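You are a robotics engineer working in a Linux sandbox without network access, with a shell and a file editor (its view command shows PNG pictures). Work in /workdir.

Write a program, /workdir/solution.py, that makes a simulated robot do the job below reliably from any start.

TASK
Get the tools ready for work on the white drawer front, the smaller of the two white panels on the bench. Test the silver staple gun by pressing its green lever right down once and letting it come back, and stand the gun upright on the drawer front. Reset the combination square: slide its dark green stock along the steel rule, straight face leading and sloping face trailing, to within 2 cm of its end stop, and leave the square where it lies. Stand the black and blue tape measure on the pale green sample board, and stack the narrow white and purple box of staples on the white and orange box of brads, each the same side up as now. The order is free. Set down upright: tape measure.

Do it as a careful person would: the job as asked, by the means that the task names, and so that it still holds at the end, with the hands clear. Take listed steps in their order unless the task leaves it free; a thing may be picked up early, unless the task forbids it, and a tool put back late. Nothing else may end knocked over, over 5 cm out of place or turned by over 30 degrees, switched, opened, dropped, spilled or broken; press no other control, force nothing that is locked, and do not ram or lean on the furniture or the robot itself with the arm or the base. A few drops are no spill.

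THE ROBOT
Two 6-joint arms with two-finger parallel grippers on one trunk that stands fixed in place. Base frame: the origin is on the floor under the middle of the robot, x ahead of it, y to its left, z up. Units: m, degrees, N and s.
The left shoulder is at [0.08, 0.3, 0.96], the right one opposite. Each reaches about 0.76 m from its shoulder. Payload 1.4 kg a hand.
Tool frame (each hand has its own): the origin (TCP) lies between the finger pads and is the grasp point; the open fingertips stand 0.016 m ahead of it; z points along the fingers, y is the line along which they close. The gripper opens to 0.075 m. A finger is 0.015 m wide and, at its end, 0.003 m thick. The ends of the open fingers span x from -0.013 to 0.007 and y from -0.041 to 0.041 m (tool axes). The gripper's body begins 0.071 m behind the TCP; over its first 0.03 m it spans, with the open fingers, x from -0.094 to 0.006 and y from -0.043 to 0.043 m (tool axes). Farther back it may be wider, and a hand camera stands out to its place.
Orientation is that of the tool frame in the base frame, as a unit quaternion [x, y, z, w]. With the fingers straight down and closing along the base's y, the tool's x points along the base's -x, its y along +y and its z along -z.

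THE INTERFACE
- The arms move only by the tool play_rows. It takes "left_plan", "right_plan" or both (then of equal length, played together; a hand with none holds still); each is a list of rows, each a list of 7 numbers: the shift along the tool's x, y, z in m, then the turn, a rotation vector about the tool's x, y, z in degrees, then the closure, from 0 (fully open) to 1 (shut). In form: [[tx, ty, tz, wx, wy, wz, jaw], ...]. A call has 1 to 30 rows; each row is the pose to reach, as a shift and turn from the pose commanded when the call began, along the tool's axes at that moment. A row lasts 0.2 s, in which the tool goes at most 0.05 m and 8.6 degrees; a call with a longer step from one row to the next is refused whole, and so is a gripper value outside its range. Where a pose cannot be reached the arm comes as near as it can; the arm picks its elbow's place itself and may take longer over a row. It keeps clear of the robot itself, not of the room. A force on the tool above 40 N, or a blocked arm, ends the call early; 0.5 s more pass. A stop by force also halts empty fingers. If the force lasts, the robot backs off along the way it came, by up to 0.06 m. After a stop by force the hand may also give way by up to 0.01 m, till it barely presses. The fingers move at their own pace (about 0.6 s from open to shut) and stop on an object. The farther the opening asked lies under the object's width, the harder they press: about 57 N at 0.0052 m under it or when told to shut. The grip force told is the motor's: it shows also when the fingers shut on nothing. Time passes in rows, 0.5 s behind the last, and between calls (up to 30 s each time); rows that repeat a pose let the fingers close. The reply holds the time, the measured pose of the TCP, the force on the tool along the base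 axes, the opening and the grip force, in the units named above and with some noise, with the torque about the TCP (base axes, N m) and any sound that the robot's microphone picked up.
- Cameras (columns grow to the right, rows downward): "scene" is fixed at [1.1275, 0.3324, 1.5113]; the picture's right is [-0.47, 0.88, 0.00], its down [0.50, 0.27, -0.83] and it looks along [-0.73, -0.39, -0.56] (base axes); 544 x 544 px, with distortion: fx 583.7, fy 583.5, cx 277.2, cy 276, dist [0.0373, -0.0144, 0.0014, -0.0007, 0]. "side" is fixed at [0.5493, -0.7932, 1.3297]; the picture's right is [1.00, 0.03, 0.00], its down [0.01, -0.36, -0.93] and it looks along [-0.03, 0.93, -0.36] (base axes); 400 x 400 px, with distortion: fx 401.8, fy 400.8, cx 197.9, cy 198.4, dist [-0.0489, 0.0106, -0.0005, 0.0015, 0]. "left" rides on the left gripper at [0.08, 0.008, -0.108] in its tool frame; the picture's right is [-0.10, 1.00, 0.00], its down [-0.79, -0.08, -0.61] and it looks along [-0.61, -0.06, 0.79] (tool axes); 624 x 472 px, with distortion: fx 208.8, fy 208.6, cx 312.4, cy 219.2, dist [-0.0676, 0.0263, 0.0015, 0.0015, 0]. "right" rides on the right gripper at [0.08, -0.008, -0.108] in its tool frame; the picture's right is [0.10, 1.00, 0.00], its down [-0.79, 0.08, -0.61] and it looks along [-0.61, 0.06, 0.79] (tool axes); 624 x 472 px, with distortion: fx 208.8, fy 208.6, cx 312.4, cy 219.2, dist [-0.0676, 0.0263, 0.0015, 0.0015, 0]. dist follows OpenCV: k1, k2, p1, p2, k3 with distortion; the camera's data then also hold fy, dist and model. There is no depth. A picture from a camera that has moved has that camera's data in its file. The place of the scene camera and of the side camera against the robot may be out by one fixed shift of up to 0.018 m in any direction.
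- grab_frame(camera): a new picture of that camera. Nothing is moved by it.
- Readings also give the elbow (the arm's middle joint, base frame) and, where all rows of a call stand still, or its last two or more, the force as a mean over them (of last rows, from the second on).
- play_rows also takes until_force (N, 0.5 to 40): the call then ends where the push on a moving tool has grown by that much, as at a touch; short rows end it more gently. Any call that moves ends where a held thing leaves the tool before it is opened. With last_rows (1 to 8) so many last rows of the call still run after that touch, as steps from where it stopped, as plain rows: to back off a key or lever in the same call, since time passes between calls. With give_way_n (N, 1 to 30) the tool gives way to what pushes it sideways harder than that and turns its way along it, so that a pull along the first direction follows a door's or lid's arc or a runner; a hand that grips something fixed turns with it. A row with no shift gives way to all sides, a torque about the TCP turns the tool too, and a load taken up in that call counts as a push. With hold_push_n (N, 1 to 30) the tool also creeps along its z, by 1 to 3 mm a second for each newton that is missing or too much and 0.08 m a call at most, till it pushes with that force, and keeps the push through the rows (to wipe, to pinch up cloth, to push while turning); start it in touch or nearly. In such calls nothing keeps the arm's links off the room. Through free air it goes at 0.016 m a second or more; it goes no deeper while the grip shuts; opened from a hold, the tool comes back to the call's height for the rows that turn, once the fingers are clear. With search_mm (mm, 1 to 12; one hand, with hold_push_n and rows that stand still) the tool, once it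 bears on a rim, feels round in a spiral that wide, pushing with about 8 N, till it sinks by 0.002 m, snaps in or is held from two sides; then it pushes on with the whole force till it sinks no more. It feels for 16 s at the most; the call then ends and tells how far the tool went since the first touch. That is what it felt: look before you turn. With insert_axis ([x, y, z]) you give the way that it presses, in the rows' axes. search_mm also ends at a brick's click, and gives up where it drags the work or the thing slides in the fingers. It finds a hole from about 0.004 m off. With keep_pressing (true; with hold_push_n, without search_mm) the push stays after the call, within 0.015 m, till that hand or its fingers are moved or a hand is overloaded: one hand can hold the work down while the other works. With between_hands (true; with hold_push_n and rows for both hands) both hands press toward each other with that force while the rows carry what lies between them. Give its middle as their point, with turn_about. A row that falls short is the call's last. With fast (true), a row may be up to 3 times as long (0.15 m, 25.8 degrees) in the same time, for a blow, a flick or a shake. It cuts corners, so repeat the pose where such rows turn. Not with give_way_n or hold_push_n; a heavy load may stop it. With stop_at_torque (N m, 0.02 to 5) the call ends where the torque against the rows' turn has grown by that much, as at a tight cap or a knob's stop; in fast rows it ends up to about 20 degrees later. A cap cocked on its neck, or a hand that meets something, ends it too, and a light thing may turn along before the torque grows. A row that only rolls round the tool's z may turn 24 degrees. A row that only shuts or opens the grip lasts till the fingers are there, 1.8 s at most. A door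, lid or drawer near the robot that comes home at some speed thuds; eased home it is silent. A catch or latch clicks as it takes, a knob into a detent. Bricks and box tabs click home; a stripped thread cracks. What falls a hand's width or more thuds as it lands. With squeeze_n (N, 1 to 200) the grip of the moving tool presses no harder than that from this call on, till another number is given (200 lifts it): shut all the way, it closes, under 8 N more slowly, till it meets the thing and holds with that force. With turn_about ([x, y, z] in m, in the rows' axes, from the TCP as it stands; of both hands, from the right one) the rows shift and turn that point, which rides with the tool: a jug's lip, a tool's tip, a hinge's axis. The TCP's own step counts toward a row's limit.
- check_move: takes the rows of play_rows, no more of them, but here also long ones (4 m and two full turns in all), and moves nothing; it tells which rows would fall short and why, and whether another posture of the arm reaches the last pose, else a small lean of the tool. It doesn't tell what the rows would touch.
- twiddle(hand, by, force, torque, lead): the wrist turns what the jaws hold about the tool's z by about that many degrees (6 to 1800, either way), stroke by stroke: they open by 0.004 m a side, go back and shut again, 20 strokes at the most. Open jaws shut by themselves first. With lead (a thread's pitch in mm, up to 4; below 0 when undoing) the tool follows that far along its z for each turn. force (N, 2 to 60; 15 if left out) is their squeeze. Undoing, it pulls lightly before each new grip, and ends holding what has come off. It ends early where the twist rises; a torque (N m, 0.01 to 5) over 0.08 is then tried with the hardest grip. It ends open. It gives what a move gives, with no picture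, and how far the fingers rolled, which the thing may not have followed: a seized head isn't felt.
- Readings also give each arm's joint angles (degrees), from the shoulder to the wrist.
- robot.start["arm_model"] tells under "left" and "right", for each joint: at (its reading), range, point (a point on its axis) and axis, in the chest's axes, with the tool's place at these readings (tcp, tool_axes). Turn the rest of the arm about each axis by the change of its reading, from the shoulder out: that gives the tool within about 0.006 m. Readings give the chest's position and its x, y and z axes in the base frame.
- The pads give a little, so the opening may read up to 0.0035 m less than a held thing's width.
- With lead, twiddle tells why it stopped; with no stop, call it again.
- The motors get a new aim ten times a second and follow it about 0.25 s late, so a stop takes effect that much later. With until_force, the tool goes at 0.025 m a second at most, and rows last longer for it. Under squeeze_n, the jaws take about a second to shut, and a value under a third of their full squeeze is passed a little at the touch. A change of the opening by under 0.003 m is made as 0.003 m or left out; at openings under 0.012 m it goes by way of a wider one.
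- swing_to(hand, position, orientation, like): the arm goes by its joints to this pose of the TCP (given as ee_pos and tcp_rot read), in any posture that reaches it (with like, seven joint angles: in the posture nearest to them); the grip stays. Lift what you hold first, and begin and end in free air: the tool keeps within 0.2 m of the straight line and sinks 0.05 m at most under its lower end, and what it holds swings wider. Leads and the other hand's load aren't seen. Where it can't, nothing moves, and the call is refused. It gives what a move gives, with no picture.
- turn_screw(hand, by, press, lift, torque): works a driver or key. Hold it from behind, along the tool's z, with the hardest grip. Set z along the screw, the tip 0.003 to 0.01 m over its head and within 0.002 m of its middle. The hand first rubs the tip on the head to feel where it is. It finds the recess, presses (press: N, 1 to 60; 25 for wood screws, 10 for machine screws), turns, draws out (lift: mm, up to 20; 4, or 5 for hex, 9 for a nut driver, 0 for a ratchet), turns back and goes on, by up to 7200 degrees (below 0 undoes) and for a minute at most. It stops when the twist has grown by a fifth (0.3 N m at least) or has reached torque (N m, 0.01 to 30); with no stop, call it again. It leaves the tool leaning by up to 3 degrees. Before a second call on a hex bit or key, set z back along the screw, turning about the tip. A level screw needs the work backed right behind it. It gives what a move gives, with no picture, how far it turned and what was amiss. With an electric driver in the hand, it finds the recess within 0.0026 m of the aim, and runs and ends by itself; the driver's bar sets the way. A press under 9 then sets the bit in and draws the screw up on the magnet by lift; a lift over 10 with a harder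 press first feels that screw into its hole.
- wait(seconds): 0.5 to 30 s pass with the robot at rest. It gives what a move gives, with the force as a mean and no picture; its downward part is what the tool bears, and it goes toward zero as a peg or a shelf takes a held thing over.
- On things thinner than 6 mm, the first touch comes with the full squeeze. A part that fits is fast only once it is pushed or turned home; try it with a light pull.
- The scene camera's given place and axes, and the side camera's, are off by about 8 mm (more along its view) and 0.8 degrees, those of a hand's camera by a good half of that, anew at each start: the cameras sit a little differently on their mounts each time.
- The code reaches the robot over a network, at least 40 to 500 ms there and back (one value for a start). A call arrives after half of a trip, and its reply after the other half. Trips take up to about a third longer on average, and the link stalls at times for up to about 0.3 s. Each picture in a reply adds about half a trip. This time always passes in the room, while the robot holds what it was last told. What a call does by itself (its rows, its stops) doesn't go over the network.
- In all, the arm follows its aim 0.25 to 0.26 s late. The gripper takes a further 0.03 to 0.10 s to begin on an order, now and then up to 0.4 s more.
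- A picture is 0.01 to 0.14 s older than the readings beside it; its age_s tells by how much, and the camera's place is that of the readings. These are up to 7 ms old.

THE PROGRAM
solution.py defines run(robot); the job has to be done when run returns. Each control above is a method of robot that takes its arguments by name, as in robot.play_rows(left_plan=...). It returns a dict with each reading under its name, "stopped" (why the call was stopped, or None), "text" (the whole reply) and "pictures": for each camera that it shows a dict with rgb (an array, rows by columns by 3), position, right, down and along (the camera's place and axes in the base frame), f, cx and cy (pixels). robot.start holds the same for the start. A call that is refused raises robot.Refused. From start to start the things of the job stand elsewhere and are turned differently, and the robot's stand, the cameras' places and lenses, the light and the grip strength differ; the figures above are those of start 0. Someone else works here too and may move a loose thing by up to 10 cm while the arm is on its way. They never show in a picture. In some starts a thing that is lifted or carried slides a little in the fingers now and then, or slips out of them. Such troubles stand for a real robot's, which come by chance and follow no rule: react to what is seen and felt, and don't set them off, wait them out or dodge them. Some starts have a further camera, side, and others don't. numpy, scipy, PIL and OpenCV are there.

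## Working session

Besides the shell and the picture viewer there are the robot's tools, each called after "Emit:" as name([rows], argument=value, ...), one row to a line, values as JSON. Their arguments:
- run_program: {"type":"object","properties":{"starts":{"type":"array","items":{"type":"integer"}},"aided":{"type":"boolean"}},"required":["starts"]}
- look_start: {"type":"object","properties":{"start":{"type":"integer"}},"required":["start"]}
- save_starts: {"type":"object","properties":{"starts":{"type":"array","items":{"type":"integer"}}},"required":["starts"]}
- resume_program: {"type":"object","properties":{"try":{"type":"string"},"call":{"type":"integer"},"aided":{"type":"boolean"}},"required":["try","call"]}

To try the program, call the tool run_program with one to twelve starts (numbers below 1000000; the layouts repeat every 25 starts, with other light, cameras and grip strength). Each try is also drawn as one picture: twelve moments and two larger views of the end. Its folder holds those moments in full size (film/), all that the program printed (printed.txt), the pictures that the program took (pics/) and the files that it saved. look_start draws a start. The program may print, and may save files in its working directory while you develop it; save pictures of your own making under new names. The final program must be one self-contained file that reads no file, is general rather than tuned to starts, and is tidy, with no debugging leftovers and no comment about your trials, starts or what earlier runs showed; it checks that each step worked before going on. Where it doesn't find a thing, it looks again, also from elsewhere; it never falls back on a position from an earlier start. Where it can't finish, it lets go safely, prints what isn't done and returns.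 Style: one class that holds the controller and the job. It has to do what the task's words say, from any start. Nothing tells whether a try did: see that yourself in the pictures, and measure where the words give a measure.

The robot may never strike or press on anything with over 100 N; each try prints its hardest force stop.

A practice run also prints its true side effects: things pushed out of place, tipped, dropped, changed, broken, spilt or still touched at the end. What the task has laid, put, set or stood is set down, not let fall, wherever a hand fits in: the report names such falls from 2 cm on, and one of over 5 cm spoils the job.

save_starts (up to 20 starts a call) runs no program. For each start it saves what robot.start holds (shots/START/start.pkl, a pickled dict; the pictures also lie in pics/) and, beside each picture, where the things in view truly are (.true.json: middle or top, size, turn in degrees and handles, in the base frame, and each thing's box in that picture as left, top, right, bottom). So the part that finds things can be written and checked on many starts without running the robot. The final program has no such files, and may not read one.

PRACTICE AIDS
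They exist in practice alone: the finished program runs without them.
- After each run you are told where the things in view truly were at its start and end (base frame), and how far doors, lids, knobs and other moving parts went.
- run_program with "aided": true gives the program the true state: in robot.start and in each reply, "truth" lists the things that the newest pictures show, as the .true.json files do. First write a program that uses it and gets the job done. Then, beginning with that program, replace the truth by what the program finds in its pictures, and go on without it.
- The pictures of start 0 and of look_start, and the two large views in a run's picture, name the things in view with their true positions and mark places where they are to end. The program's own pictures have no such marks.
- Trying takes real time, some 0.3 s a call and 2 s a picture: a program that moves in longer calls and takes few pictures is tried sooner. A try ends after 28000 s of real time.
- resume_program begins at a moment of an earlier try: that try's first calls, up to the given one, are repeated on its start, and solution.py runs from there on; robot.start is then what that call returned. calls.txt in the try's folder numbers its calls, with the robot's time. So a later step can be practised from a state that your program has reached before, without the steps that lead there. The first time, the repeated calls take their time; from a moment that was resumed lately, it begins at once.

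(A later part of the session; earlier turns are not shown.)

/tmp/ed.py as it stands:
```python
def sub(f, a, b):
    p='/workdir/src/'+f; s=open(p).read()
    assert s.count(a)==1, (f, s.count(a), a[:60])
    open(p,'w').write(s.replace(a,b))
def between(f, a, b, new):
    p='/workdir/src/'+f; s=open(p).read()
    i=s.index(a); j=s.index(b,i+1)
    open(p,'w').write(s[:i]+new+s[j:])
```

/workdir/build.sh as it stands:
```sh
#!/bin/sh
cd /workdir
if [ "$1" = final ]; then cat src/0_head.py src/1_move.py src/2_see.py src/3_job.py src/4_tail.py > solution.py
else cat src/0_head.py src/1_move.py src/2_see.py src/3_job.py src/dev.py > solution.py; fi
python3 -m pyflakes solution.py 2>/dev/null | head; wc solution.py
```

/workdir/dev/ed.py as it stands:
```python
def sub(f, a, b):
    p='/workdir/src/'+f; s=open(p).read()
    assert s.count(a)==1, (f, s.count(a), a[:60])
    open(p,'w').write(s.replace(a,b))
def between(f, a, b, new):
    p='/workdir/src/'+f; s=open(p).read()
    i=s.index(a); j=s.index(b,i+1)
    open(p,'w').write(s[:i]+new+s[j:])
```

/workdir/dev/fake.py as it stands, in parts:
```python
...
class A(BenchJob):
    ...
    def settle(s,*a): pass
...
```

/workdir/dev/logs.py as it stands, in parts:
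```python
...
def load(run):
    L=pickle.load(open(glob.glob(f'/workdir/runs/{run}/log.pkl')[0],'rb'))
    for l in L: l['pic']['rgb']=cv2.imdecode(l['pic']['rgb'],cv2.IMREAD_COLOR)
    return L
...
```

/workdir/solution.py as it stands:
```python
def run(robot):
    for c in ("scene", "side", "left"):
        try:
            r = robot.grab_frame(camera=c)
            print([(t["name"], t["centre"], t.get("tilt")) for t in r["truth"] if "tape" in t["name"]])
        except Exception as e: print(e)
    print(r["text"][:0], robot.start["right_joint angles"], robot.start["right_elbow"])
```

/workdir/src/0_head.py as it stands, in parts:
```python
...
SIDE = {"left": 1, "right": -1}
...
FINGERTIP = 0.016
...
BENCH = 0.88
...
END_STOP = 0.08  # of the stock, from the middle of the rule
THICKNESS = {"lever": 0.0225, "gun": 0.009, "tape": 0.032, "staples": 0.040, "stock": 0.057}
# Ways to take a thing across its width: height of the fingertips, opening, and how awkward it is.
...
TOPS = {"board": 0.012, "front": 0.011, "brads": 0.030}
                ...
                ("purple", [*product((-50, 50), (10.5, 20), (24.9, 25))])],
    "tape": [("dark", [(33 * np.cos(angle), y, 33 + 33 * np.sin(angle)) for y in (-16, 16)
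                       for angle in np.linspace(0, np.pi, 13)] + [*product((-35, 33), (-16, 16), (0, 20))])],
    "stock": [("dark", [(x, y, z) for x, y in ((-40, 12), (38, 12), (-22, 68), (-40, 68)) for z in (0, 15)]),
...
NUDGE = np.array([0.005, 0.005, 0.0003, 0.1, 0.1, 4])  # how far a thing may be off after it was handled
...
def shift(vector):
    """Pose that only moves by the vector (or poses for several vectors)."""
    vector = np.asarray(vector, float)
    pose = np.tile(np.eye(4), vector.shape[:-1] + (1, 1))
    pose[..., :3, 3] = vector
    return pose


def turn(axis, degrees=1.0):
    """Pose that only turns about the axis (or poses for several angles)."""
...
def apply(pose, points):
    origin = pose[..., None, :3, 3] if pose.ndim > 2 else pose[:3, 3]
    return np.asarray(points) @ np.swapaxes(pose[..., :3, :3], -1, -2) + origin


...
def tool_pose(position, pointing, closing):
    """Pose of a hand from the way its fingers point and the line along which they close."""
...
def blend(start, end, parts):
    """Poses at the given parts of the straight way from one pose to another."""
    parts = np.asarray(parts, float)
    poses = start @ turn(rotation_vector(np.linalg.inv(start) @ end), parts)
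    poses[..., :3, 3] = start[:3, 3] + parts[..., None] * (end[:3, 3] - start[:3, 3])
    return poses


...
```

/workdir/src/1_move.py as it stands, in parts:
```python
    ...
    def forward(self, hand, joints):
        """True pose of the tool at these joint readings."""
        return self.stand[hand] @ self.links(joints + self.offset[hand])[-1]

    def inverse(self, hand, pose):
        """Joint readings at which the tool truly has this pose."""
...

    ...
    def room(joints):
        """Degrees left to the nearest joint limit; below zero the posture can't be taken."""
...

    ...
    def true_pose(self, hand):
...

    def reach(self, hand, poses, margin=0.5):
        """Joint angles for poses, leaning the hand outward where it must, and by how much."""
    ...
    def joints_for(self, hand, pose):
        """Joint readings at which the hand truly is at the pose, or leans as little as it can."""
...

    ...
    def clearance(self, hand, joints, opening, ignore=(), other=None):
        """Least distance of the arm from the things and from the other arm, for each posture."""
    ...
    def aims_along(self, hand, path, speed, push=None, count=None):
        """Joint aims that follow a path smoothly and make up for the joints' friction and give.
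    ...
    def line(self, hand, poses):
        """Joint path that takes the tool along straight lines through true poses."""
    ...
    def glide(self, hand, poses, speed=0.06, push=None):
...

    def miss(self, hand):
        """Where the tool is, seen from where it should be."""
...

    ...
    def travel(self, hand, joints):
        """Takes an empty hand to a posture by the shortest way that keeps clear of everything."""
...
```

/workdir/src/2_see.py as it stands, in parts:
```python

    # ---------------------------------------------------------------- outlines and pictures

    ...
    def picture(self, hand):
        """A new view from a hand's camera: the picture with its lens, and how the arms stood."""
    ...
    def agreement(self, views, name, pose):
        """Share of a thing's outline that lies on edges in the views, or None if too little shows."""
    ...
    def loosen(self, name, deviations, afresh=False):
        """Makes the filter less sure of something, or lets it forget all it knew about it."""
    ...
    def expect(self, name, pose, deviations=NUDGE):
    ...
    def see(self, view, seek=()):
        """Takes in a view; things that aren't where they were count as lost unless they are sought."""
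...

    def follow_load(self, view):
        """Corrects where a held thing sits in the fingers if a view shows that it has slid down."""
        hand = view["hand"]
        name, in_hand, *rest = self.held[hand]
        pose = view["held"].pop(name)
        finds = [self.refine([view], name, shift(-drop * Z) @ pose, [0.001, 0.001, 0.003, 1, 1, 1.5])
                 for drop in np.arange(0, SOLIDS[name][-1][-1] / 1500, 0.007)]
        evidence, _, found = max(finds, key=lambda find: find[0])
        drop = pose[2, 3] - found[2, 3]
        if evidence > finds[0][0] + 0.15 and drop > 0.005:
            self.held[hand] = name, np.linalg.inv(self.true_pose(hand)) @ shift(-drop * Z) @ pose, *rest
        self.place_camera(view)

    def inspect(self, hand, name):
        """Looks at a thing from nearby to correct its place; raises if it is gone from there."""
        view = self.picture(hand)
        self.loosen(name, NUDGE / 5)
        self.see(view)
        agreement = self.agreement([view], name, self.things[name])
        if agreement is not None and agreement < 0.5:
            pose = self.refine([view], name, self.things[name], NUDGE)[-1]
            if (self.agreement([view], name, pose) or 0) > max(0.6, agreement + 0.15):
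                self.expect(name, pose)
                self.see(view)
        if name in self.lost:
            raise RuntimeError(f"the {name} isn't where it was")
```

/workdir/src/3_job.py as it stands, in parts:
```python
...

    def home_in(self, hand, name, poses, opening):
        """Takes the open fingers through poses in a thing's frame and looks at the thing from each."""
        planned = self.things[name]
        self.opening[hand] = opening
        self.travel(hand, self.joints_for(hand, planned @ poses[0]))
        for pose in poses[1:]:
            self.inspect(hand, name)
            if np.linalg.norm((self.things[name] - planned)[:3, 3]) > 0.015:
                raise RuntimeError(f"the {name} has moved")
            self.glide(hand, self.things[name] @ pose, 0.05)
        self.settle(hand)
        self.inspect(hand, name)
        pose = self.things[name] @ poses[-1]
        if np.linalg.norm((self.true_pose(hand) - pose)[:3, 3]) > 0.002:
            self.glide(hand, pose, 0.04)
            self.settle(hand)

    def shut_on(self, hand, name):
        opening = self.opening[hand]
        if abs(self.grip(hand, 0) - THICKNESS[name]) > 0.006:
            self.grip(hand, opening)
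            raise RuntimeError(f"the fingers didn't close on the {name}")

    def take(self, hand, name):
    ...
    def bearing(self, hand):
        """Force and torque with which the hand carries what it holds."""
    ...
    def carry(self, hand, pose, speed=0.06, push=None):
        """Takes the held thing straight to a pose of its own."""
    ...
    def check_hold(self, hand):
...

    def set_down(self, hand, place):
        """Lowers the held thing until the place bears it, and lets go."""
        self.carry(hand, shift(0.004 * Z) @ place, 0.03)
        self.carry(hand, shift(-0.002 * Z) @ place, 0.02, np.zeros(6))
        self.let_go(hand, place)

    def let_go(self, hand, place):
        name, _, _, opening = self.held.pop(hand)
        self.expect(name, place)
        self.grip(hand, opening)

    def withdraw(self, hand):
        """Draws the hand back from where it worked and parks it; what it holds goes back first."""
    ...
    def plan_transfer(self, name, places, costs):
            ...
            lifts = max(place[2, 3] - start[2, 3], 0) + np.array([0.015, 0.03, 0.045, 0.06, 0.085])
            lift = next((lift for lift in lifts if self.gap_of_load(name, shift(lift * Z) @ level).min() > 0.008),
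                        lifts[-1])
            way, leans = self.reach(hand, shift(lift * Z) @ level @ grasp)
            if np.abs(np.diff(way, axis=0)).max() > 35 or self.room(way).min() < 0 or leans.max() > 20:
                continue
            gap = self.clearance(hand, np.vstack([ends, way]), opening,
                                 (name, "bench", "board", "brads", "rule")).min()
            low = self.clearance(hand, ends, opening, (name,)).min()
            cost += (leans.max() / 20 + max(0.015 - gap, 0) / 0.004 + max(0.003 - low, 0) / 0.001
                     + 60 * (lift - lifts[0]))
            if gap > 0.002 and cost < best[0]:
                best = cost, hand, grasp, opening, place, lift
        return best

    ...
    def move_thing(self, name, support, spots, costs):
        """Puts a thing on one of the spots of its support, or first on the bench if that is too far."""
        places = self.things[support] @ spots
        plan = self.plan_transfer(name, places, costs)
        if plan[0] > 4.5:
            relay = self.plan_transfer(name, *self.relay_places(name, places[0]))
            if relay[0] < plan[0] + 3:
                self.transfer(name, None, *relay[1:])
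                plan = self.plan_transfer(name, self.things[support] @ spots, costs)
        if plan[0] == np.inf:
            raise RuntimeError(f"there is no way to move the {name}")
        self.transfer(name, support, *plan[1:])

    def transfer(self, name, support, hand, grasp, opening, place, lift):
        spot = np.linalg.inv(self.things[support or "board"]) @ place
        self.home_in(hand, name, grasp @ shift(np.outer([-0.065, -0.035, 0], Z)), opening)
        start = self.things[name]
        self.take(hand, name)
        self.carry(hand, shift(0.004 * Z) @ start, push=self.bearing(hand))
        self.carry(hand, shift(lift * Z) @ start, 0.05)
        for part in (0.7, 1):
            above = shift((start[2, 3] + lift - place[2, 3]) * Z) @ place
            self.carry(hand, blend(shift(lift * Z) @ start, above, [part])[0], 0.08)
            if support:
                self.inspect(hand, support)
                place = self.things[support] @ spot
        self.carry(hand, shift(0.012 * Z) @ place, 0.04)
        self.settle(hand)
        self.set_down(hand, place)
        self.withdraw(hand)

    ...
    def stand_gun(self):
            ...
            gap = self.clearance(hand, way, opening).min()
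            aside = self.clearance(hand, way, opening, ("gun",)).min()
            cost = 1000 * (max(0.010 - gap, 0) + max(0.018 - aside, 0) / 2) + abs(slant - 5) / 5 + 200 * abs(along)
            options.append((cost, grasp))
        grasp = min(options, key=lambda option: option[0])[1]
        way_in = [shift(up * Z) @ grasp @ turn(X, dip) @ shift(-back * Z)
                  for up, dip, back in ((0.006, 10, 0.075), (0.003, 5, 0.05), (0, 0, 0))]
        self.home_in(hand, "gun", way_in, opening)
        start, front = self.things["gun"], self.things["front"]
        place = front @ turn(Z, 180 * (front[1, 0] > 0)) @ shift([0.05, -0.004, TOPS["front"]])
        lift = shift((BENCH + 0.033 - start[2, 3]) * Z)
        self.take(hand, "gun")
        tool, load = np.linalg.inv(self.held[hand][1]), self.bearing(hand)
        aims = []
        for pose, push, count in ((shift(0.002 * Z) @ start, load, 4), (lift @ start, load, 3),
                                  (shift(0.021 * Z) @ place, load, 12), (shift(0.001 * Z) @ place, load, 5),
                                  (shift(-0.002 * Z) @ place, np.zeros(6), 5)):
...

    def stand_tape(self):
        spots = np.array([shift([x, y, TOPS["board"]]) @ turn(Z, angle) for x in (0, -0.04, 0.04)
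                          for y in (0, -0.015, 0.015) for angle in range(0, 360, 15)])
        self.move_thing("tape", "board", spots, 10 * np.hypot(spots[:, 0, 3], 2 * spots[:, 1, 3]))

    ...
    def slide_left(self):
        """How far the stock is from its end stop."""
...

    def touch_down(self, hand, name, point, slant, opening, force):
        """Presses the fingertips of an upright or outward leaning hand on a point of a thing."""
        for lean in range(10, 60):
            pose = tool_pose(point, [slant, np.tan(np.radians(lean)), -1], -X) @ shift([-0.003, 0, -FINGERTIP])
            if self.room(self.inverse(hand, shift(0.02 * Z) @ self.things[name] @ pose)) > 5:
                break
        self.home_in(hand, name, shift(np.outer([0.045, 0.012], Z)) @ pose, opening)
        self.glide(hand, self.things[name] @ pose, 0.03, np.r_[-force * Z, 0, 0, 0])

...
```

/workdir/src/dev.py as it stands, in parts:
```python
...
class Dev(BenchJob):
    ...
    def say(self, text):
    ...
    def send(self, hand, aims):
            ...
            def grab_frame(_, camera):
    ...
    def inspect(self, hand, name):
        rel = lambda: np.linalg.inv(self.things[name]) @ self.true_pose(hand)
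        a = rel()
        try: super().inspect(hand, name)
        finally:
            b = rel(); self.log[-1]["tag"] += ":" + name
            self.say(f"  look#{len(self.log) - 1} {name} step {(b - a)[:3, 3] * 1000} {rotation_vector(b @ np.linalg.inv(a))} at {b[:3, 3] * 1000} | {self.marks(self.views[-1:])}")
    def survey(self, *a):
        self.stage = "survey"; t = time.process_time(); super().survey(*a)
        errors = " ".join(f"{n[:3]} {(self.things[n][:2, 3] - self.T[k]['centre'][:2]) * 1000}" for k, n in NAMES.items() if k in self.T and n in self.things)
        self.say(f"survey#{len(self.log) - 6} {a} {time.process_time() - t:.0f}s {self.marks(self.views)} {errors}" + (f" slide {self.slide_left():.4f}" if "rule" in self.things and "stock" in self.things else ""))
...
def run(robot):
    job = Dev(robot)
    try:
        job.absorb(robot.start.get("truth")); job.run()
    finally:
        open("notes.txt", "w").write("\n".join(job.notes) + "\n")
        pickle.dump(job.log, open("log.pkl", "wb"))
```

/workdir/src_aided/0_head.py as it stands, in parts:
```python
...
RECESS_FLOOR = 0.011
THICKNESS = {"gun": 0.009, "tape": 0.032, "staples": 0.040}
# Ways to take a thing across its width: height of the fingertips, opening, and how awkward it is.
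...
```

View /workdir/view/a.png

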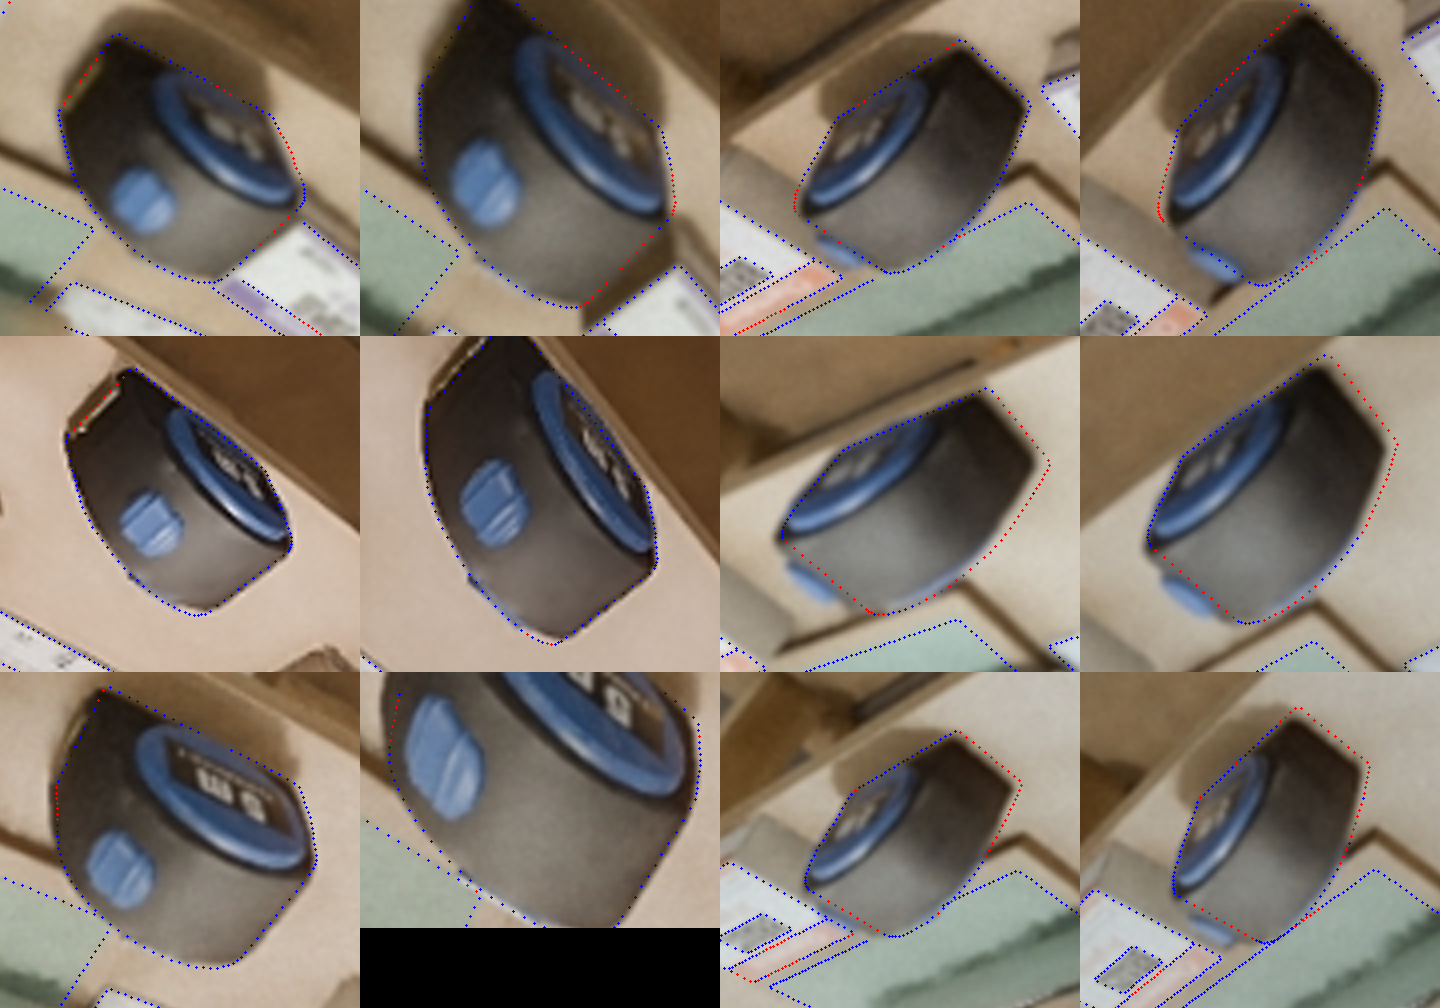

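```bash
cd /workdir/dev; python3 - <<'E'
from ed import *
sub('0_head.py','''(33 * np.cos(angle), y, 33 + 33 * np.sin(angle)) for y in (-16, 16)
                       for angle in np.linspace(0, np.pi, 13)] + [*product((-35, 33), (-16, 16), (0, 20))])],''','''(33 * np.cos(angle), y, 33.5 + 33.5 * np.sin(angle)) for y in (-16, 16)
                       for angle in np.linspace(0, np.pi, 13)] + [*product((-33, 33), (-16, 16), [0])])],''')
sub('0_head.py',', "staples": 0.040, "stock": 0.057}',', "staples": 0.040}')
between('2_see.py','    def inspect(self','        agreement = self.agreement([view], name, self.things[name])','''    def inspect(self, hand, name):
        """Looks at a thing from nearby to correct its place; tells whether it is still there."""
        view = self.picture(hand)
        self.loosen(name, NUDGE / 5)
        self.see(view)
        if hand in self.held:
            self.follow_load(view)
''')
sub('2_see.py','''        if name in self.lost:
            raise RuntimeError(f"the {name} isn't where it was")
''','''        return name not in self.lost
''')
between('3_job.py','    def home_in(','    def shut_on(','''    def home_in(self, hand, name, poses, opening):
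        """Takes the open fingers through poses in a thing's frame and looks at the thing from each."""
        def look():
            if not self.inspect(hand, name) or np.linalg.norm((self.things[name] - planned)[:3, 3]) > 0.015:
                raise RuntimeError(f"the {name} isn't where it was")

        planned = self.things[name]
        self.opening[hand] = opening
        self.travel(hand, self.joints_for(hand, planned @ poses[0]))
        for pose in poses[1:]:
            look()
            self.glide(hand, self.things[name] @ pose, 0.05)
        self.settle(hand)
        look()
        pose = self.things[name] @ poses[-1]
        if np.linalg.norm((self.true_pose(hand) - pose)[:3, 3]) > 0.002:
            self.glide(hand, pose, 0.04)
            self.settle(hand)

''')
between('3_job.py','    def set_down(','    def let_go(','''    def set_down(self, hand, place):
        """Lowers the held thing until the hand no longer follows, eases off and lets go."""
        self.carry(hand, shift(0.005 * Z) @ place, 0.03)
        for depth in np.arange(0.001, 0.05, 0.006):
            height = self.true_pose(hand)[2, 3]
            self.carry(hand, shift(-depth * Z) @ place, 0.02, np.zeros(6))
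            if height - self.true_pose(hand)[2, 3] < 0.003:
                break
        self.carry(hand, shift((self.miss(hand)[2] - 0.002 - depth) * Z) @ place, 0.04)
        self.let_go(hand, place)

''')
sub('3_job.py','''            low = self.clearance(hand, ends, opening, (name,)).min()
''','''            ways_in = self.forward(hand, ends)[:, None] @ shift(np.outer([0, -0.015, -0.035], Z))
            low = self.clearance(hand, self.reach(hand, ways_in)[0], opening, (name,)).min()
''')
sub('3_job.py','self.transfer(name, None, *relay[1:])','self.transfer(name, "board", *relay[1:])')
between('3_job.py','    def transfer(','    # -------','''    def transfer(self, name, landmark, hand, grasp, opening, place, lift):
        """Carries a thing to a place on or beside a landmark, with a look at both at every stage."""
        spot = np.linalg.inv(self.things[landmark]) @ place
        self.home_in(hand, name, grasp @ shift(np.outer([-0.065, -0.035, 0], Z)), opening)
        start = self.things[name]
        self.take(hand, name)
        self.carry(hand, shift(0.004 * Z) @ start, push=self.bearing(hand))
        raised = shift(lift * Z) @ start
        for part in np.linspace(0, 1, 2 + int(np.linalg.norm((place - start)[:2, 3]) / 0.045)):
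            self.carry(hand, blend(raised, shift((raised - place)[2, 3] * Z) @ place, part))
            self.inspect(hand, landmark)
            place = self.things[landmark] @ spot
        if landmark in self.lost:
            raise RuntimeError(f"the {landmark} isn't where it was")
        self.carry(hand, shift(0.012 * Z) @ place, 0.04)
        self.settle(hand)
        self.set_down(hand, place)
        self.withdraw(hand)

''')
between('3_job.py','''        start, front = self.things["gun"], self.things["front"]''','    def stand_tape(','''        if "front" in self.lost:
            raise RuntimeError("the drawer front isn't where it was")
        start, front = self.things["gun"], self.things["front"]
        places = front @ turn(Z, 180 * (front[1, 0] > 0)) @ shift(
            [[along, -0.004, TOPS["front"]] for along in (0.05, 0.075, 0.025, 0)])
        place = max(places, key=lambda place: min(0.012, self.clearance(
            hand, self.inverse(hand, blend(shift(0.03 * Z) @ start, place, np.linspace(0.5, 1, 6)) @ grasp),
            opening, ("gun", "front")).min()))
        lift = shift((BENCH + 0.033 - start[2, 3]) * Z)
        self.take(hand, "gun")
        tool, load = np.linalg.inv(self.held[hand][1]), self.bearing(hand)
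        aims = []
        for pose, push, count in ((shift(0.002 * Z) @ start, load, 4), (lift @ start, load, 3),
                                  (shift(0.021 * Z) @ place, load, 12), (shift(0.001 * Z) @ place, load, 5),
                                  (shift(-0.002 * Z) @ place, np.zeros(6), 5)):
            aims += self.aims_along(hand, self.line(hand, pose @ tool), 0, push, count)
        self.send(hand, aims + aims[-1:])
        self.check_hold(hand)
        self.let_go(hand, place)
        self.glide(hand, place @ tool @ turn(X, 7), 0.04)  # lifts the wrist over what stands behind it
        self.withdraw(hand)

''')
between('3_job.py','    def touch_down(','    # -------','''    def touch_down(self, hand, name, point, slant, force):
        """Presses the shut fingertips of an outward leaning hand on a point of a thing."""
        for lean in range(10, 60):
            pose = tool_pose(point, [slant, np.tan(np.radians(lean)), -1], -X) @ shift([-0.005, 0, -FINGERTIP])
            if self.room(self.inverse(hand, shift(0.02 * Z) @ self.things[name] @ pose)) > 5:
                break
        self.home_in(hand, name, shift(np.outer([0.045, 0.012], Z)) @ pose, 0)
        self.glide(hand, self.things[name] @ pose, 0.03)
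        self.glide(hand, self.things[name] @ pose, 0.03, np.r_[-force * Z, 0, 0, 0])

    def reset_square(self):
        """Pins the rule with the right fingertips and draws the stock along with the left ones."""
        self.touch_down("right", "rule", [0.13, 0, 0.003], -0.45, 11)
        self.touch_down("left", "stock", [0, -0.002, 0.010], 0.2, 10)
        stock, way, slid = self.things["stock"], self.slide_left() - 0.008, 0
        start, touch, along = self.forward("left", self.goal["left"]), self.true_pose("left"), -stock[:3, 0]
        try:
            for force in (3, 4, 5, 6, 7):
                self.glide("left", shift(way * along) @ start, 0.03, np.r_[force * along - 10 * Z, 0, 0, 0])
                slid = (self.true_pose("left") - touch)[:3, 3] @ along
                if slid > way - 0.003:
                    break
            self.glide("left", shift(slid * along) @ start, push=np.r_[-10 * Z, 0, 0, 0])
        finally:
            self.expect("stock", shift(slid * along) @ stock)
        self.withdraw("left")
        self.withdraw("right")

''')
sub('dev.py','''        try: super().inspect(hand, name)
''','''        try: return super().inspect(hand, name)
''')
sub('dev.py','''    def survey(self, *a):''','''    def follow_load(self, view):
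        before = self.held[view["hand"]][1]; super().follow_load(view)
        if self.held[view["hand"]][1] is not before: self.say(f"SLID {(self.held[view['hand']][1] - before)[:3, 3] * 1000}")
    def halt(self, reason):
        self.say(f"HALT {reason}"); super().halt(reason)
    def survey(self, *a):''')
sub('dev.py','''    job = Dev(robot)
''','''    resumed = robot.start["clock"] > 1
    if resumed:
        start = dict(robot.start, pictures={c: robot.grab_frame(camera=c)["pictures"][c] for c in SIDE})
        class Wrap:
            def __getattr__(self, key, robot=robot): return start if key == "start" else getattr(robot, key)
        robot = Wrap()
    job = Dev(robot); job.gun_tested = resumed
    if resumed:
        try: job.halt("resumed")
        except RuntimeError: pass
''')
E
cd ..; sh build.sh; cat dev/fake.py; grep -n "reset_square" runs/019_start28/notes.txt runs/019_start43/notes.txt| head -8; awk '$2>283 && $2<296' runs/019_start28/calls.txt
```

```text
 1379  8929 76120 solution.py
"""kinematic stand-in robot for dry runs"""
import os
os.environ['OMP_NUM_THREADS']=os.environ['OPENBLAS_NUM_THREADS']='1'
import sys,pickle,numpy as np,time
sys.path.insert(0,'/workdir/dev')
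from summ import truth
from scipy.spatial.transform import Rotation as Ro
ns={};exec(compile(''.join(open(f'/workdir/src/{f}.py').read() for f in('0_head','1_move','2_see','3_job')),'/workdir/solution.py','exec'),ns)
globals().update({k:v for k,v in ns.items() if not k.startswith('__')})
np.set_printoptions(precision=3,suppress=True,linewidth=220)
NAMES={"staple gun":"gun","painted sample board":"board","drawer front":"front","combination square":"rule","tape measure":"tape","staple box":"staples","brad box":"brads"}
def things_of(T):
    th={n:shift([*T[k]['centre'][:2],T[k]['foot_top_z'][0]])@turn(Z,T[k]['yaw']) for k,n in NAMES.items()}
    th['stock']=th['rule'].copy();return th
class Fake:
    class Refused(Exception):pass
    def __init__(s,n):
        s.start=pickle.load(open(f'/workdir/shots/{n}/start.pkl','rb'));s.s=dict(s.start);s.rows=0;s.w=0
    def play_rows(s,**k):
        for h in('left','right'):
            if h+'_plan' in k:
                r=k[h+'_plan'][-1];R=Ro.from_quat(s.s[h+'_tcp_rot']);s.rows+=len(k[h+'_plan'])
                s.s[h+'_ee_pos']=list(s.s[h+'_ee_pos']+R.apply(r[:3]));s.s[h+'_tcp_rot']=(R*Ro.from_rotvec(r[3:6],degrees=True)).as_quat()
                s.s[h+'_width']=0.075*(1-r[6]) if r[6]<1 else s.w
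        s.s.update(stopped=None,text='',truth=None);return dict(s.s)
class A(BenchJob):
    quiet=False
    def give(s,*a): return np.zeros(6)
    def settle(s,*a): pass
    def inspect(s,*a): pass
    def survey(s,swing=0):
        for hand in("right","left"):
            s.opening[hand]=WIDEST
            for l in LOOKOUTS: s.travel(hand,np.r_[-SIDE[hand]*(l[0]+swing),l[1:]])
            s.travel(hand,PARKED)
        if not s.things: s.things=s.tr;s.lost=set()
    def shut_on(s,h,n): s.robot.w=THICKNESS[n];BenchJob.shut_on(s,h,n)
    def test_gun(s): BenchJob.test_gun(s);s.gun_tested=True
    def plan_transfer(s,*a):
        p=BenchJob.plan_transfer(s,*a);s.cost=getattr(s,'cost',[])+[round(float(p[0]),1)];return p
    def transfer(s,name,support,hand,grasp,opening,place,lift):
        print(f"   {name} {support} {hand} cost {s.cost} tilt {np.degrees(np.arcsin(grasp[0,2])):.0f} open {opening} h {grasp[2,3]:.3f} turn {wrap(heading(place)-heading(s.things[name])):.0f} lift {lift:.3f}");s.cost=[]
        BenchJob.transfer(s,name,support,hand,grasp,opening,place,lift)
def job(n):
    j=A(Fake(n));j.tr=things_of(truth(n));return j
if __name__=='__main__':
  for n in map(int,sys.argv[1:]):
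    j=job(n);t=time.time();print('== start',n);j.run();print('   rows',j.robot.rows,'cpu',round(time.time()-t,1))
runs/019_start28/notes.txt:56: 311.5 reset_square
runs/019_start28/notes.txt:70: 390.1 reset_square
runs/019_start28/notes.txt:84: 455.5 reset_square
runs/019_start28/notes.txt:98: 534.7 reset_square
runs/019_start43/notes.txt:72: 400.3 reset_square
runs/019_start43/notes.txt:86: 483.1 reset_square
139 284.4 s play_rows
140 287.1 s play_rows
141 291.1 s play_rows
142 293.3 s play_rows
143 293.5 s grab_frame
144 295.6 s play_rows
145 295.9 s grab_frame
```

Emit:
resume_program(try="019_start28", call=141, aided=true)

```text
start 28: the program ran to its end; ended at 943 s after 329 calls; force stops 0; side effects: none; picture: runs/021_start28/film.png
truly, at the start (base frame, m): staple gun lever middle [0.58, -0.225, 0.985], turned to -0.0 degrees (shut 0.0, open 18.0); staple gun middle [0.58, -0.2, 0.942], turned -90.0 degrees; drawer front middle [0.75, -0.05, 0.889], turned -90.0 degrees; tape measure middle [0.485, -0.096, 0.913], turned 92.0 degrees; painted sample board middle [0.58, -0.235, 0.886], turned -90.0 degrees; square stock middle [0.609, 0.041, 0.888], slid to 0.08 (shut 0.0, open 0.18); staple box middle [0.497, 0.0, 0.892], turned 14.0 degrees; brad box middle [0.48, -0.26, 0.895], turned -90.0 degrees; combination square middle [0.57, 0.03, 0.881], turned -90.0 degrees; lamp lead connector middle [0.725, -0.395, 0.884], turned -90.0 degrees; lamp lead middle [0.73, -0.455, 0.883]; lamp lead splice middle [0.73, -0.53, 0.883], turned -90.0 degrees; lamp lead middle [0.73, -0.605, 0.883]
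truly, at the end (base frame, m): staple gun lever middle [0.739, -0.122, 0.984], turned to -0.0 degrees (shut 0.0, open 18.0); staple gun middle [0.739, -0.097, 0.941], turned -89.0 degrees; drawer front middle [0.75, -0.05, 0.889], turned -90.0 degrees; tape measure middle [0.579, -0.233, 0.925], turned 75.0 degrees; painted sample board middle [0.58, -0.234, 0.886], turned -90.0 degrees; square stock middle [0.609, 0.105, 0.888], slid to 0.0161 (shut 0.0, open 0.18); staple box middle [0.479, -0.26, 0.922], turned 75.0 degrees; brad box middle [0.48, -0.26, 0.895], turned -90.0 degrees; combination square middle [0.57, 0.03, 0.881], turned -90.0 degrees
truly, parts that move: staple gun lever turns from 0 (shut) to 18 (open) degrees: -0 at the start, -0 to 17.7 on the way, -0 at the end; square stock slides from 0 (shut) to 180 (open) mm: 80 at the start, 16.1 to 80 on the way, 16.1 at the end; impact driver direction switch turns from -24 (shut) to 24 (open) degrees: -24 at the start, -24 to -24 on the way, -24 at the end; impact driver battery left release key turns from 0 (shut) to 8 (open) degrees: -0 at the start, -0 to -0 on the way, -0 at the end; fourth hinge screw slides from 0 (shut) to 12 (open) mm: 12 at the start, 12 to 12 on the way, 12 at the end; third hinge screw slides from 0 (shut) to 12 (open) mm: 0 at the start, 0 to 0 on the way, 0 at the end; impact driver trigger slides from 0 (shut) to 8 (open) mm: -0 at the start, -0 to -0 on the way, -0 at the end; cordless drill trigger slides from 0 (shut) to 8 (open) mm: -0 at the start, -0 to -0 on the way, -0 at the end
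Not done: stack the staples on the brads; reset the square.
```

```bash
cd /workdir; cut -c1-230 runs/021*/notes.txt | head -40
```

```text
 291.1 HALT resumed
 322.7 survey#0 (0,) 10s gun 0.58 sto 0.72 fro 0.92 sta 0.68 tap 0.59 boa 0.72 rul 0.81 {'brads'} gun [-8.4  8.3] boa [-7.8  9.7] fro [-11.3  12.2] rul [-5.7  9.4] tap [-6.7  8.6] sta [14.9  3.1] slide 0.0774
 354.9   search staples 0.61 True
 354.9   search brads 0.50 False
 354.9   search tape 0.56 False
 354.9   search board 0.68 False
 354.9   search staples 0.50 True
 354.9   search brads 0.50 False
 354.9   search tape 0.61 False
 354.9   search board 0.70 False
 354.9 survey#6 (14,) 7s gun 0.72 sto 0.74 fro 0.90 sta 0.62 tap 0.56 boa 0.65 rul 0.83 {'brads'} gun [-6.4 10.6] boa [-6.3 10.4] fro [-9.5 12.6] rul [-5.2 10.2] tap [-4.9 10. ] sta [197.4 188.2] slide 0.0786
 381.4   search staples 0.50 True
 381.4   search brads 0.50 False
 381.4   search stock 0.64 True
 381.4   search staples 0.50 False
 381.4   search brads 0.50 False
 381.4 survey#12 (-18,) 6s gun 0.97 sto 0.82 fro 0.98 sta 0.01 tap 0.90 boa 0.81 rul 0.82 {'staples', 'brads'} gun [-4.7 11.3] boa [-4.4 10.5] fro [-7.5 11.4] rul [-5.1 10.3] tap [-4.1 10.2] sta [185.1 172.7] slide 0.0806
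 381.4 reset_square
 391.1   look#18 rule step [ 0.4  1.  -0.3] [ 0.  -0.4  0.1] at [138.1   1.   62.5] | sto 0.80 fro 0.99 sta 0.00 tap 0.85 boa 1.00 rul 0.84 {'staples', 'brads'}
 397.0   look#19 rule step [-0.6 -0.4 -0.5] [-0.  -0.1  0.1] at [134.9  -1.   31.1] | sto 0.73 fro 1.00 tap 0.71 boa 1.00 rul 0.85 {'staples', 'brads'}
 401.8   move r z 17.0 F [ -0.  -0. -11.] err [-2.9 -1.6 -1.5] defl [ 0.1 -3.5 -2.8 -2.3  3.1  1.1] Fz 7.8 w 0.0 [0.609, 0.041, 0.888] 0.08 t [0.57, 0.03, 0.881]
 406.0   look#20 stock step [ 3.2 -6.3 -2.5] [ 0.  -0.3 -0.6] at [ 1.1 -9.7 68.8] | gun 0.99 sto 0.78 fro 0.96 sta 0.01 tap 0.95 boa 0.93 rul 1.00 {'staples', 'brads'}
 415.7   look#21 stock step [ 1.7 -0.9 -0.6] [-0.   0.1 -0.3] at [-1.8 -4.6 32.5] | gun 0.59 sto 0.80 fro 0.93 sta 0.59 tap 1.00 boa 0.93 rul 0.97 {'staples', 'brads'}
 428.8   move l z 26.0 F [ -0.  -0. -10.] err [-0.1 -0.5 -0.3] defl [ 0.1 -3.3 -1.6 -4.7 -0.5 -0.3] Fz 9.7 w 0.0 [0.609, 0.041, 0.888] 0.08 t [0.57, 0.03, 0.881]
 433.2   move l z 26.1 F [  0.   3. -10.] err [ -1.1 -11.6  -0.2] defl [-1.9 -2.8 -2.2 -6.2 -4.7 -1.9] Fz 8.5 w 0.0 [0.609, 0.068, 0.888] 0.0523 t [0.57, 0.03, 0.881]
 434.6   move l z 18.0 F [  0.   4. -10.] err [-4.8  5.6 -8.3] defl [-1.2 -2.7 -1.5 -5.1 -3.9 -1.6] Fz 9.6 w 0.0 [0.609, 0.07, 0.888] 0.0511 t [0.57, 0.03, 0.881]
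 436.3   move l z 18.4 F [ -0.  -0. -10.] err [-5.3 -1.7 -7.9] defl [-0.3 -2.3 -1.6 -3.5 -0.9 -0.9] Fz 8.9 w 0.0 [0.609, 0.07, 0.888] 0.0511 t [0.57, 0.03, 0.881]
 438.8   move l z 26.6 F [0. 0. 0.] err [ 0.6 -1.6  0.3] defl [-0.2  0.7  0.5 -0.3 -0.  -0.4] Fz -0.3 w 0.0 [0.609, 0.07, 0.888] 0.0511 t [0.57, 0.03, 0.881]
 447.3   move r z 20.9 F [0. 0. 0.] err [-0.7 -0.2  2.3] defl [ 0.  -0.   0.5 -0.2  0.2  0. ] Fz -0.9 w 0.0 [0.609, 0.07, 0.888] 0.0511 t [0.57, 0.03, 0.881]
 473.7   search staples 0.50 True
 473.7   search brads 0.50 False
 473.7   search stock 0.50 True
 473.7   search staples 0.50 True
 473.7   search brads 0.50 False
 473.7 survey#22 (0,) 5s gun 0.97 sto 0.81 fro 0.98 sta 0.59 tap 0.86 boa 0.78 rul 0.88 {'brads'} gun [-3.8 11.3] boa [-3.3  9.9] fro [-6.7 11.5] rul [-4.6 10.5] tap [-1.4  9.8] sta [204.4 193.7] slide 0.0519
 501.0   search staples 0.50 True
 501.0   search brads 0.50 False
 501.0   search staples 0.50 True
 501.0   search brads 0.50 False
 501.0 survey#28 (14,) 5s gun 0.93 sto 0.79 fro 0.97 sta 0.60 tap 0.79 boa 0.77 rul 0.88 {'brads'} gun [-2.8 12.1] boa [-2.3 10.7] fro [-5.9 12. ] rul [-3.8 11.1] tap [-0.6 10. ] sta [201.4 185.6] slide 0.0517
```

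```bash
cd /workdir; awk '$2>305 && $2<320' runs/019_start28/calls.txt | head; cat > dev/mkexp.py <<'E'
"""mkexp.py run logindex expfile: solution.py that restores the logged state and runs experiment(job)"""
import sys,pickle,base64,zlib,os
run,i,f=sys.argv[1:4]
L=pickle.load(open(f'/workdir/runs/{run}/log.pkl','rb'));st=pickle.loads(L[int(i)]['state'])
def lit(v): return {k:lit(x) for k,x in v.items()} if isinstance(v,dict) else sorted(v) if isinstance(v,set) else v.tolist()
os.system('sh /workdir/build.sh >/dev/null')
s=open('/workdir/solution.py').read().replace('job.run()','restore(job); experiment(job)')
s+=f'''
STATE={lit(st)!r}
def restore(job):
    for k,v in STATE.items(): setattr(job,k,set(v) if k=="lost" else np.array(v) if k=="spread" else {{a:np.array(b) for a,b in v.items()}})
'''+open(f).read()
open('/workdir/solution.py','w').write(s)
E
cat > dev/x1.py <<'E'
def experiment(job):
    job.stage="reset_square"
    job.touch_down("right", "rule", [0.13, 0, 0.003], -0.45, 11)
    for y,slant,opening,down in ((-0.002,0.18,0.075,2.5),(-0.007,0.25,0.075,4),(-0.006,0.5,0,3)):
        job.say(f"VARIANT {y} {slant} {opening} {down}")
        for lean in range(10, 60):
            pose = tool_pose([0.040,y,0.003], [-slant, np.tan(np.radians(lean)), -1], -X) @ shift([-0.005, opening/2, -FINGERTIP])
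            if job.room(job.inverse("left", shift(0.02 * Z) @ job.things["stock"] @ pose)) > 5: break
        job.say(f"lean {lean} {job.inverse('left', job.things['stock'] @ pose)}")
        job.home_in("left", "stock", shift(np.outer([0.045, 0.012], Z)) @ pose, opening)
        stock=job.things["stock"];along=-stock[:3,0]
        def rep():
            t=np.linalg.inv(stock)@job.true_pose("left")
            job.say(f"   tip {1000*apply(t,[0.005,-opening/2,FINGERTIP])} point {t[:3,2]*100}")
        job.glide("left", stock @ pose, 0.03, np.r_[-down * Z, 0, 0, 0]);rep()
        for d,f in ((0.006,0),(0.012,0),(0.013,2),(0.015,4),(0.022,4.5),(0.028,4.5)):
            job.glide("left", shift(d*along)@stock @ pose, 0.03, np.r_[f*along-down * Z, 0, 0, 0]);rep()
            if d in(0.012,0.028): job.picture("right");job.picture("left")
        job.glide("left", shift(0.01*along)@stock @ pose, 0.03, np.zeros(6))
        job.expect("stock",job.things["rule"]@shift((job.T["square stock"]["now"]-0.08)*X))
        job.glide("left", shift(0.01*along+0.04*Z)@stock @ pose, 0.05)
E
python3 dev/mkexp.py 019_start28 46 dev/x1.py
```

```text
151 305.9 s play_rows
152 306.2 s grab_frame
153 308.1 s play_rows
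154 308.4 s grab_frame
155 311.5 s play_rows
156 317.3 s play_rows
157 317.6 s grab_frame
158 319.8 s play_rows
```

Emit:
resume_program(try="019_start28", call=155, aided=true)

```text
start 28: the program ran to its end; ended at 437 s after 75 calls; force stops 0; side effects: combi square is still touched; picture: runs/022_start28/film.png
truly, at the start (base frame, m): staple gun lever middle [0.58, -0.225, 0.985], turned to -0.0 degrees (shut 0.0, open 18.0); staple gun middle [0.58, -0.2, 0.942], turned -90.0 degrees; drawer front middle [0.75, -0.05, 0.889], turned -90.0 degrees; tape measure middle [0.485, -0.096, 0.913], turned 92.0 degrees; painted sample board middle [0.58, -0.235, 0.886], turned -90.0 degrees; square stock middle [0.609, 0.041, 0.888], slid to 0.08 (shut 0.0, open 0.18); staple box middle [0.497, 0.0, 0.892], turned 14.0 degrees; brad box middle [0.48, -0.26, 0.895], turned -90.0 degrees; combination square middle [0.57, 0.03, 0.881], turned -90.0 degrees; lamp lead connector middle [0.725, -0.395, 0.884], turned -90.0 degrees; lamp lead middle [0.73, -0.455, 0.883]; lamp lead splice middle [0.73, -0.53, 0.883], turned -90.0 degrees; lamp lead middle [0.73, -0.605, 0.883]
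truly, at the end (base frame, m): staple gun lever middle [0.739, -0.122, 0.984], turned to -0.0 degrees (shut 0.0, open 18.0); staple gun middle [0.739, -0.097, 0.941], turned -89.0 degrees; drawer front middle [0.75, -0.05, 0.889], turned -90.0 degrees; tape measure middle [0.579, -0.233, 0.925], turned 75.0 degrees; painted sample board middle [0.58, -0.234, 0.886], turned -90.0 degrees; square stock middle [0.609, 0.06, 0.888], slid to 0.0614 (shut 0.0, open 0.18); staple box middle [0.479, -0.26, 0.922], turned 75.0 degrees; brad box middle [0.48, -0.26, 0.895], turned -90.0 degrees; combination square middle [0.57, 0.031, 0.881], turned -90.0 degrees; lamp lead connector middle [0.725, -0.395, 0.884], turned -90.0 degrees; third hinge screw middle [0.935, -0.137, 0.914], slid to 0.0 (shut 0.0, open 0.012); fourth hinge screw middle [0.935, -0.183, 0.902], slid to 0.012 (shut 0.0, open 0.012); lamp lead middle [0.73, -0.455, 0.883]; impact driver battery left release key middle [0.852, -0.387, 0.906], turned to -0.0 degrees (shut 0.0, open 8.0); hinge adjusting screw middle [0.895, 0.24, 0.919], slid to 0.0 (shut 0.0, open 0.004); impact driver battery middle [0.83, -0.43, 0.905], turned 10.0 degrees
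truly, parts that move: staple gun lever turns from 0 (shut) to 18 (open) degrees: -0 at the start, -0 to -0 on the way, -0 at the end; square stock slides from 0 (shut) to 180 (open) mm: 80 at the start, 61.4 to 80.1 on the way, 61.4 at the end; third hinge screw slides from 0 (shut) to 12 (open) mm: 0 at the start, 0 to 0 on the way, 0 at the end; fourth hinge screw slides from 0 (shut) to 12 (open) mm: 12 at the start, 12 to 12 on the way, 12 at the end; impact driver battery left release key turns from 0 (shut) to 8 (open) degrees: -0 at the start, -0 to -0 on the way, -0 at the end; hinge adjusting screw slides from 0 (shut) to 4 (open) mm: 0 at the start, 0 to 0 on the way, 0 at the end; second hinge screw slides from 0 (shut) to 12 (open) mm: 0 at the start, 0 to 0 on the way, 0 at the end
```

```bash
cd /workdir; sed 's/ \[0.57, 0.03, 0.881\]//; s/w 0.0[0-9]* \[[^]]*\]//' runs/022*/notes.txt | grep -v look | awk '/move l/{printf "%s", $0; next} {print}' | tr -s ' ' | cut -c1-220 | head -50
```

```text
 311.5 HALT resumed
 327.1 move r z 16.8 F [ -0. -0. -11.] err [-1.4 -2.6 -1.7] defl [-0.1 -4.3 -1.1 -3.9 3. 0.9] Fz 7.1 0.08 t
 327.1 VARIANT -0.002 0.18 0.075 2.5
 327.1 lean 36 [-34.5 55.2 44.5 51.7 26.1 -36.2]
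 351.2 move l z 23.4 F [-0. -0. -2.5] err [-1.9 0.5 0.3] defl [-0. -0.6 -0.6 -0.5 0.6 -0. ] Fz 3.1 0.08 t 351.2 tip [39.4 -3.9 3.2] point [-14.6 57.8 -80.3]
 353.0 move l z 23.1 F [-0. 0. -2.5] err [-0.7 -3. 0. ] defl [-0.4 -0.1 -1.4 -0.5 0.8 -0.8] Fz 3.7 0.08 t 353.0 tip [37.1 -2.6 3.3] point [-14. 58.2 -80.1]
 354.8 move l z 22.4 F [-0. 0. -2.5] err [-0.4 -8.2 -0.7] defl [-0.6 -0.1 -1.3 -1.3 0.1 -0.9] Fz 4.1 0.08 t 354.8 tip [36.8 -2.6 3.2] point [-12.2 58.5 -80.2]
 356.9 move l z 22.4 F [-0. 2. -2.5] err [-0. -5. -0.7] defl [-1.1 -0.3 -1.2 -2.7 -1.3 -1.2] Fz 1.5 0.0801 t 356.9 tip [32.3 -2. 2.9] point [-13. 58.4 -80.1]
 358.2 move l z 22.8 F [-0. 4. -2.5] err [ 0.9 0.2 -0.3] defl [-1.4 -0.6 -0.8 -4.2 -2.8 -1.1] Fz 1.6 0.0798 t 358.2 tip [25. -1. 2.9] point [-13.8 58.3 -80. ]
 360.0 move l z 22.5 F [-0. 4.5 -2.5] err [ 1.3 -5.3 -0.6] defl [-1.9 -0.3 -1.5 -4.6 -3.7 -1.7] Fz 3.1 0.0793 t 360.0 tip [23.7 -0.7 3.2] point [-12.6 58.6 -80.1]
 361.6 move l z 22.1 F [-0. 4.5 -2.5] err [ 1.5 -2.9 -1. ] defl [-1.7 -0.4 -1.2 -4.7 -3.8 -1.5] Fz 2.9 0.0711 t 361.6 tip [15.3 -0.5 2.7] point [-12.7 58.4 -80.2]
 364.9 move l z 23.5 F [0. 0. 0.] err [-0.3 0.3 0.4] defl [ 0.1 -0.6 0.2 0.1 -0.1 0. ] Fz -1.5 0.071 t [0.57, 0.03, 0.882] 367.6 VARIANT -0.007 0.25 0.075 4
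 367.6 lean 36 [-34.9 54.7 44.6 54.2 29.3 -37.8]
 385.7 move l z 24.6 F [-0. -0. -4.] err [-2.8 1.5 -0. ] defl [ 0.1 -1.6 -0.2 -1.1 1. 0. ] Fz 1.7 0.071 t 385.7 tip [38.5 -9.9 2.9] point [-19.8 56.9 -79.8]
 387.4 move l z 24.2 F [-0. 0. -4.] err [-1.7 -2.7 -0.4] defl [-0.3 -1. -1.1 -1.1 1.1 -0.6] Fz 5.5 0.071 t 387.4 tip [36.8 -8.8 3. ] point [-19. 57.3 -79.7]
 389.2 move l z 23.6 F [-0. 0. -4.] err [-1.3 -7.8 -1. ] defl [-0.5 -0.9 -1.1 -1.8 0.4 -0.9] Fz 4.9 0.071 t 389.2 tip [36.4 -8.6 3. ] point [-17.4 57.7 -79.8]
 391.3 move l z 23.4 F [-0.1 2. -4. ] err [-0.8 -6.1 -1.2] defl [-1.1 -1.2 -0.9 -3.5 -1.3 -1. ] Fz 3.0 0.071 t 391.3 tip [33.7 -8.2 2.6] point [-17.5 57.7 -79.8]
 392.7 move l z 24.0 F [-0.1 4. -4. ] err [-0.9 0.4 -0.6] defl [-1.4 -1.4 -1. -4.3 -2.2 -1.3] Fz 2.4 0.071 t [0.57, 0.031, 0.881] 392.7 tip [24.7 -7.9 2.6] point [-19.4 57.3 -79.7]
 394.4 move l z 23.5 F [-0.1 4.5 -4. ] err [ 1.4 -5.1 -1.2] defl [-1.8 -1. -1.4 -5.5 -3.1 -1.6] Fz 3.5 0.0709 t [0.57, 0.031, 0.881] 394.4 tip [23.7 -5.7 2.7] point [-17.8 58.1 -79.4]
 396.0 move l z 23.2 F [-0.1 4.5 -4. ] err [ 1.4 -7. -1.5] defl [-1.8 -0.9 -1.6 -5.5 -3.6 -1.8] Fz 4.4 0.0668 t [0.57, 0.031, 0.881] 396.0 tip [19.8 -5.8 2.7] point [-17. 58. -79.6]
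 399.3 move l z 26.0 F [0. 0. 0.] err [-0.2 0.8 1.3] defl [ 0.2 -0.7 0.3 -0. -0.2 0.2] Fz -1.2 0.0651 t [0.57, 0.031, 0.881] 402.1 VARIANT -0.006 0.5 0 3
 402.1 lean 48 [-41.1 58.2 44.6 48.1 44.5 -43.8]
 420.5 move l z 17.4 F [-0. -0. -3.] err [ 0.3 -0.5 0.5] defl [-0. -1.5 0.1 -2.1 1.6 0.2] Fz 3.2 0.0651 t [0.57, 0.031, 0.881] 420.5 tip [40.5 -5.6 3.6] point [-31.5 71. -63. ]
 422.2 move l z 17.8 F [ 0. 0. -3.] err [ 0.4 -0.1 0.9] defl [-0.1 -0.6 -0.6 -1.4 1.7 0.1] Fz 3.2 0.0651 t [0.57, 0.031, 0.881] 422.2 tip [34.2 -5.6 3.9] point [-31.6 70.7 -63.3]
 424.0 move l z 18.2 F [ 0. 0. -3.] err [ 0.7 -1.5 1.2] defl [-0.2 -0.7 -0.6 -1.7 1.5 -0. ] Fz 2.9 0.0651 t [0.57, 0.031, 0.881] 424.0 tip [29.6 -5.2 4.2] point [-31.1 70.9 -63.3]
 426.1 move l z 18.1 F [ 0. 2. -3.] err [ 0.8 -1. 1.2] defl [-0.9 -0.5 -1.2 -2.7 0.1 -0.7] Fz 2.2 0.0651 t [0.57, 0.031, 0.881] 426.1 tip [28. -5.1 4.2] point [-31.6 70.8 -63.2]
 427.7 move l z 21.5 F [ 0.1 4. -3. ] err [ 1.6 -1.6 4.6] defl [-1.7 -1. -1.1 -4.7 -1.3 -0.9] Fz 2.6 0.0646 t [0.57, 0.031, 0.881] 427.7 tip [26.7 -4.2 7.7] point [-31.3 71.4 -62.6]
 429.5 move l z 26.2 F [ 0.1 4.5 -3. ] err [ 6.6 29.2 9.3] defl [ 0.1 -1.3 -0.9 -2.9 1.8 -0.3] Fz 4.2 0.0614 t [0.57, 0.031, 0.881] 429.5 tip [-12.7 -0.1 12.8] point [-39.8 69.3 -60.1]
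 431.0 move l z 26.2 F [ 0.1 4.5 -3. ] err [ 2.6 30.7 9.3] defl [-0.2 -1.4 -0.8 -2. 2.5 -0. ] Fz 5.5 0.0614 t [0.57, 0.031, 0.881] 431.0 tip [-20.4 -4.2 12.9] point [-41. 68.8 -59.9]
 434.4 move l z 26.5 F [0. 0. 0.] err [4.3 2.6 9.6] defl [ 0.3 -0.8 -0.3 -0.2 0.9 0.5] Fz 0.3 0.0614 t [0.57, 0.031, 0.881]
```

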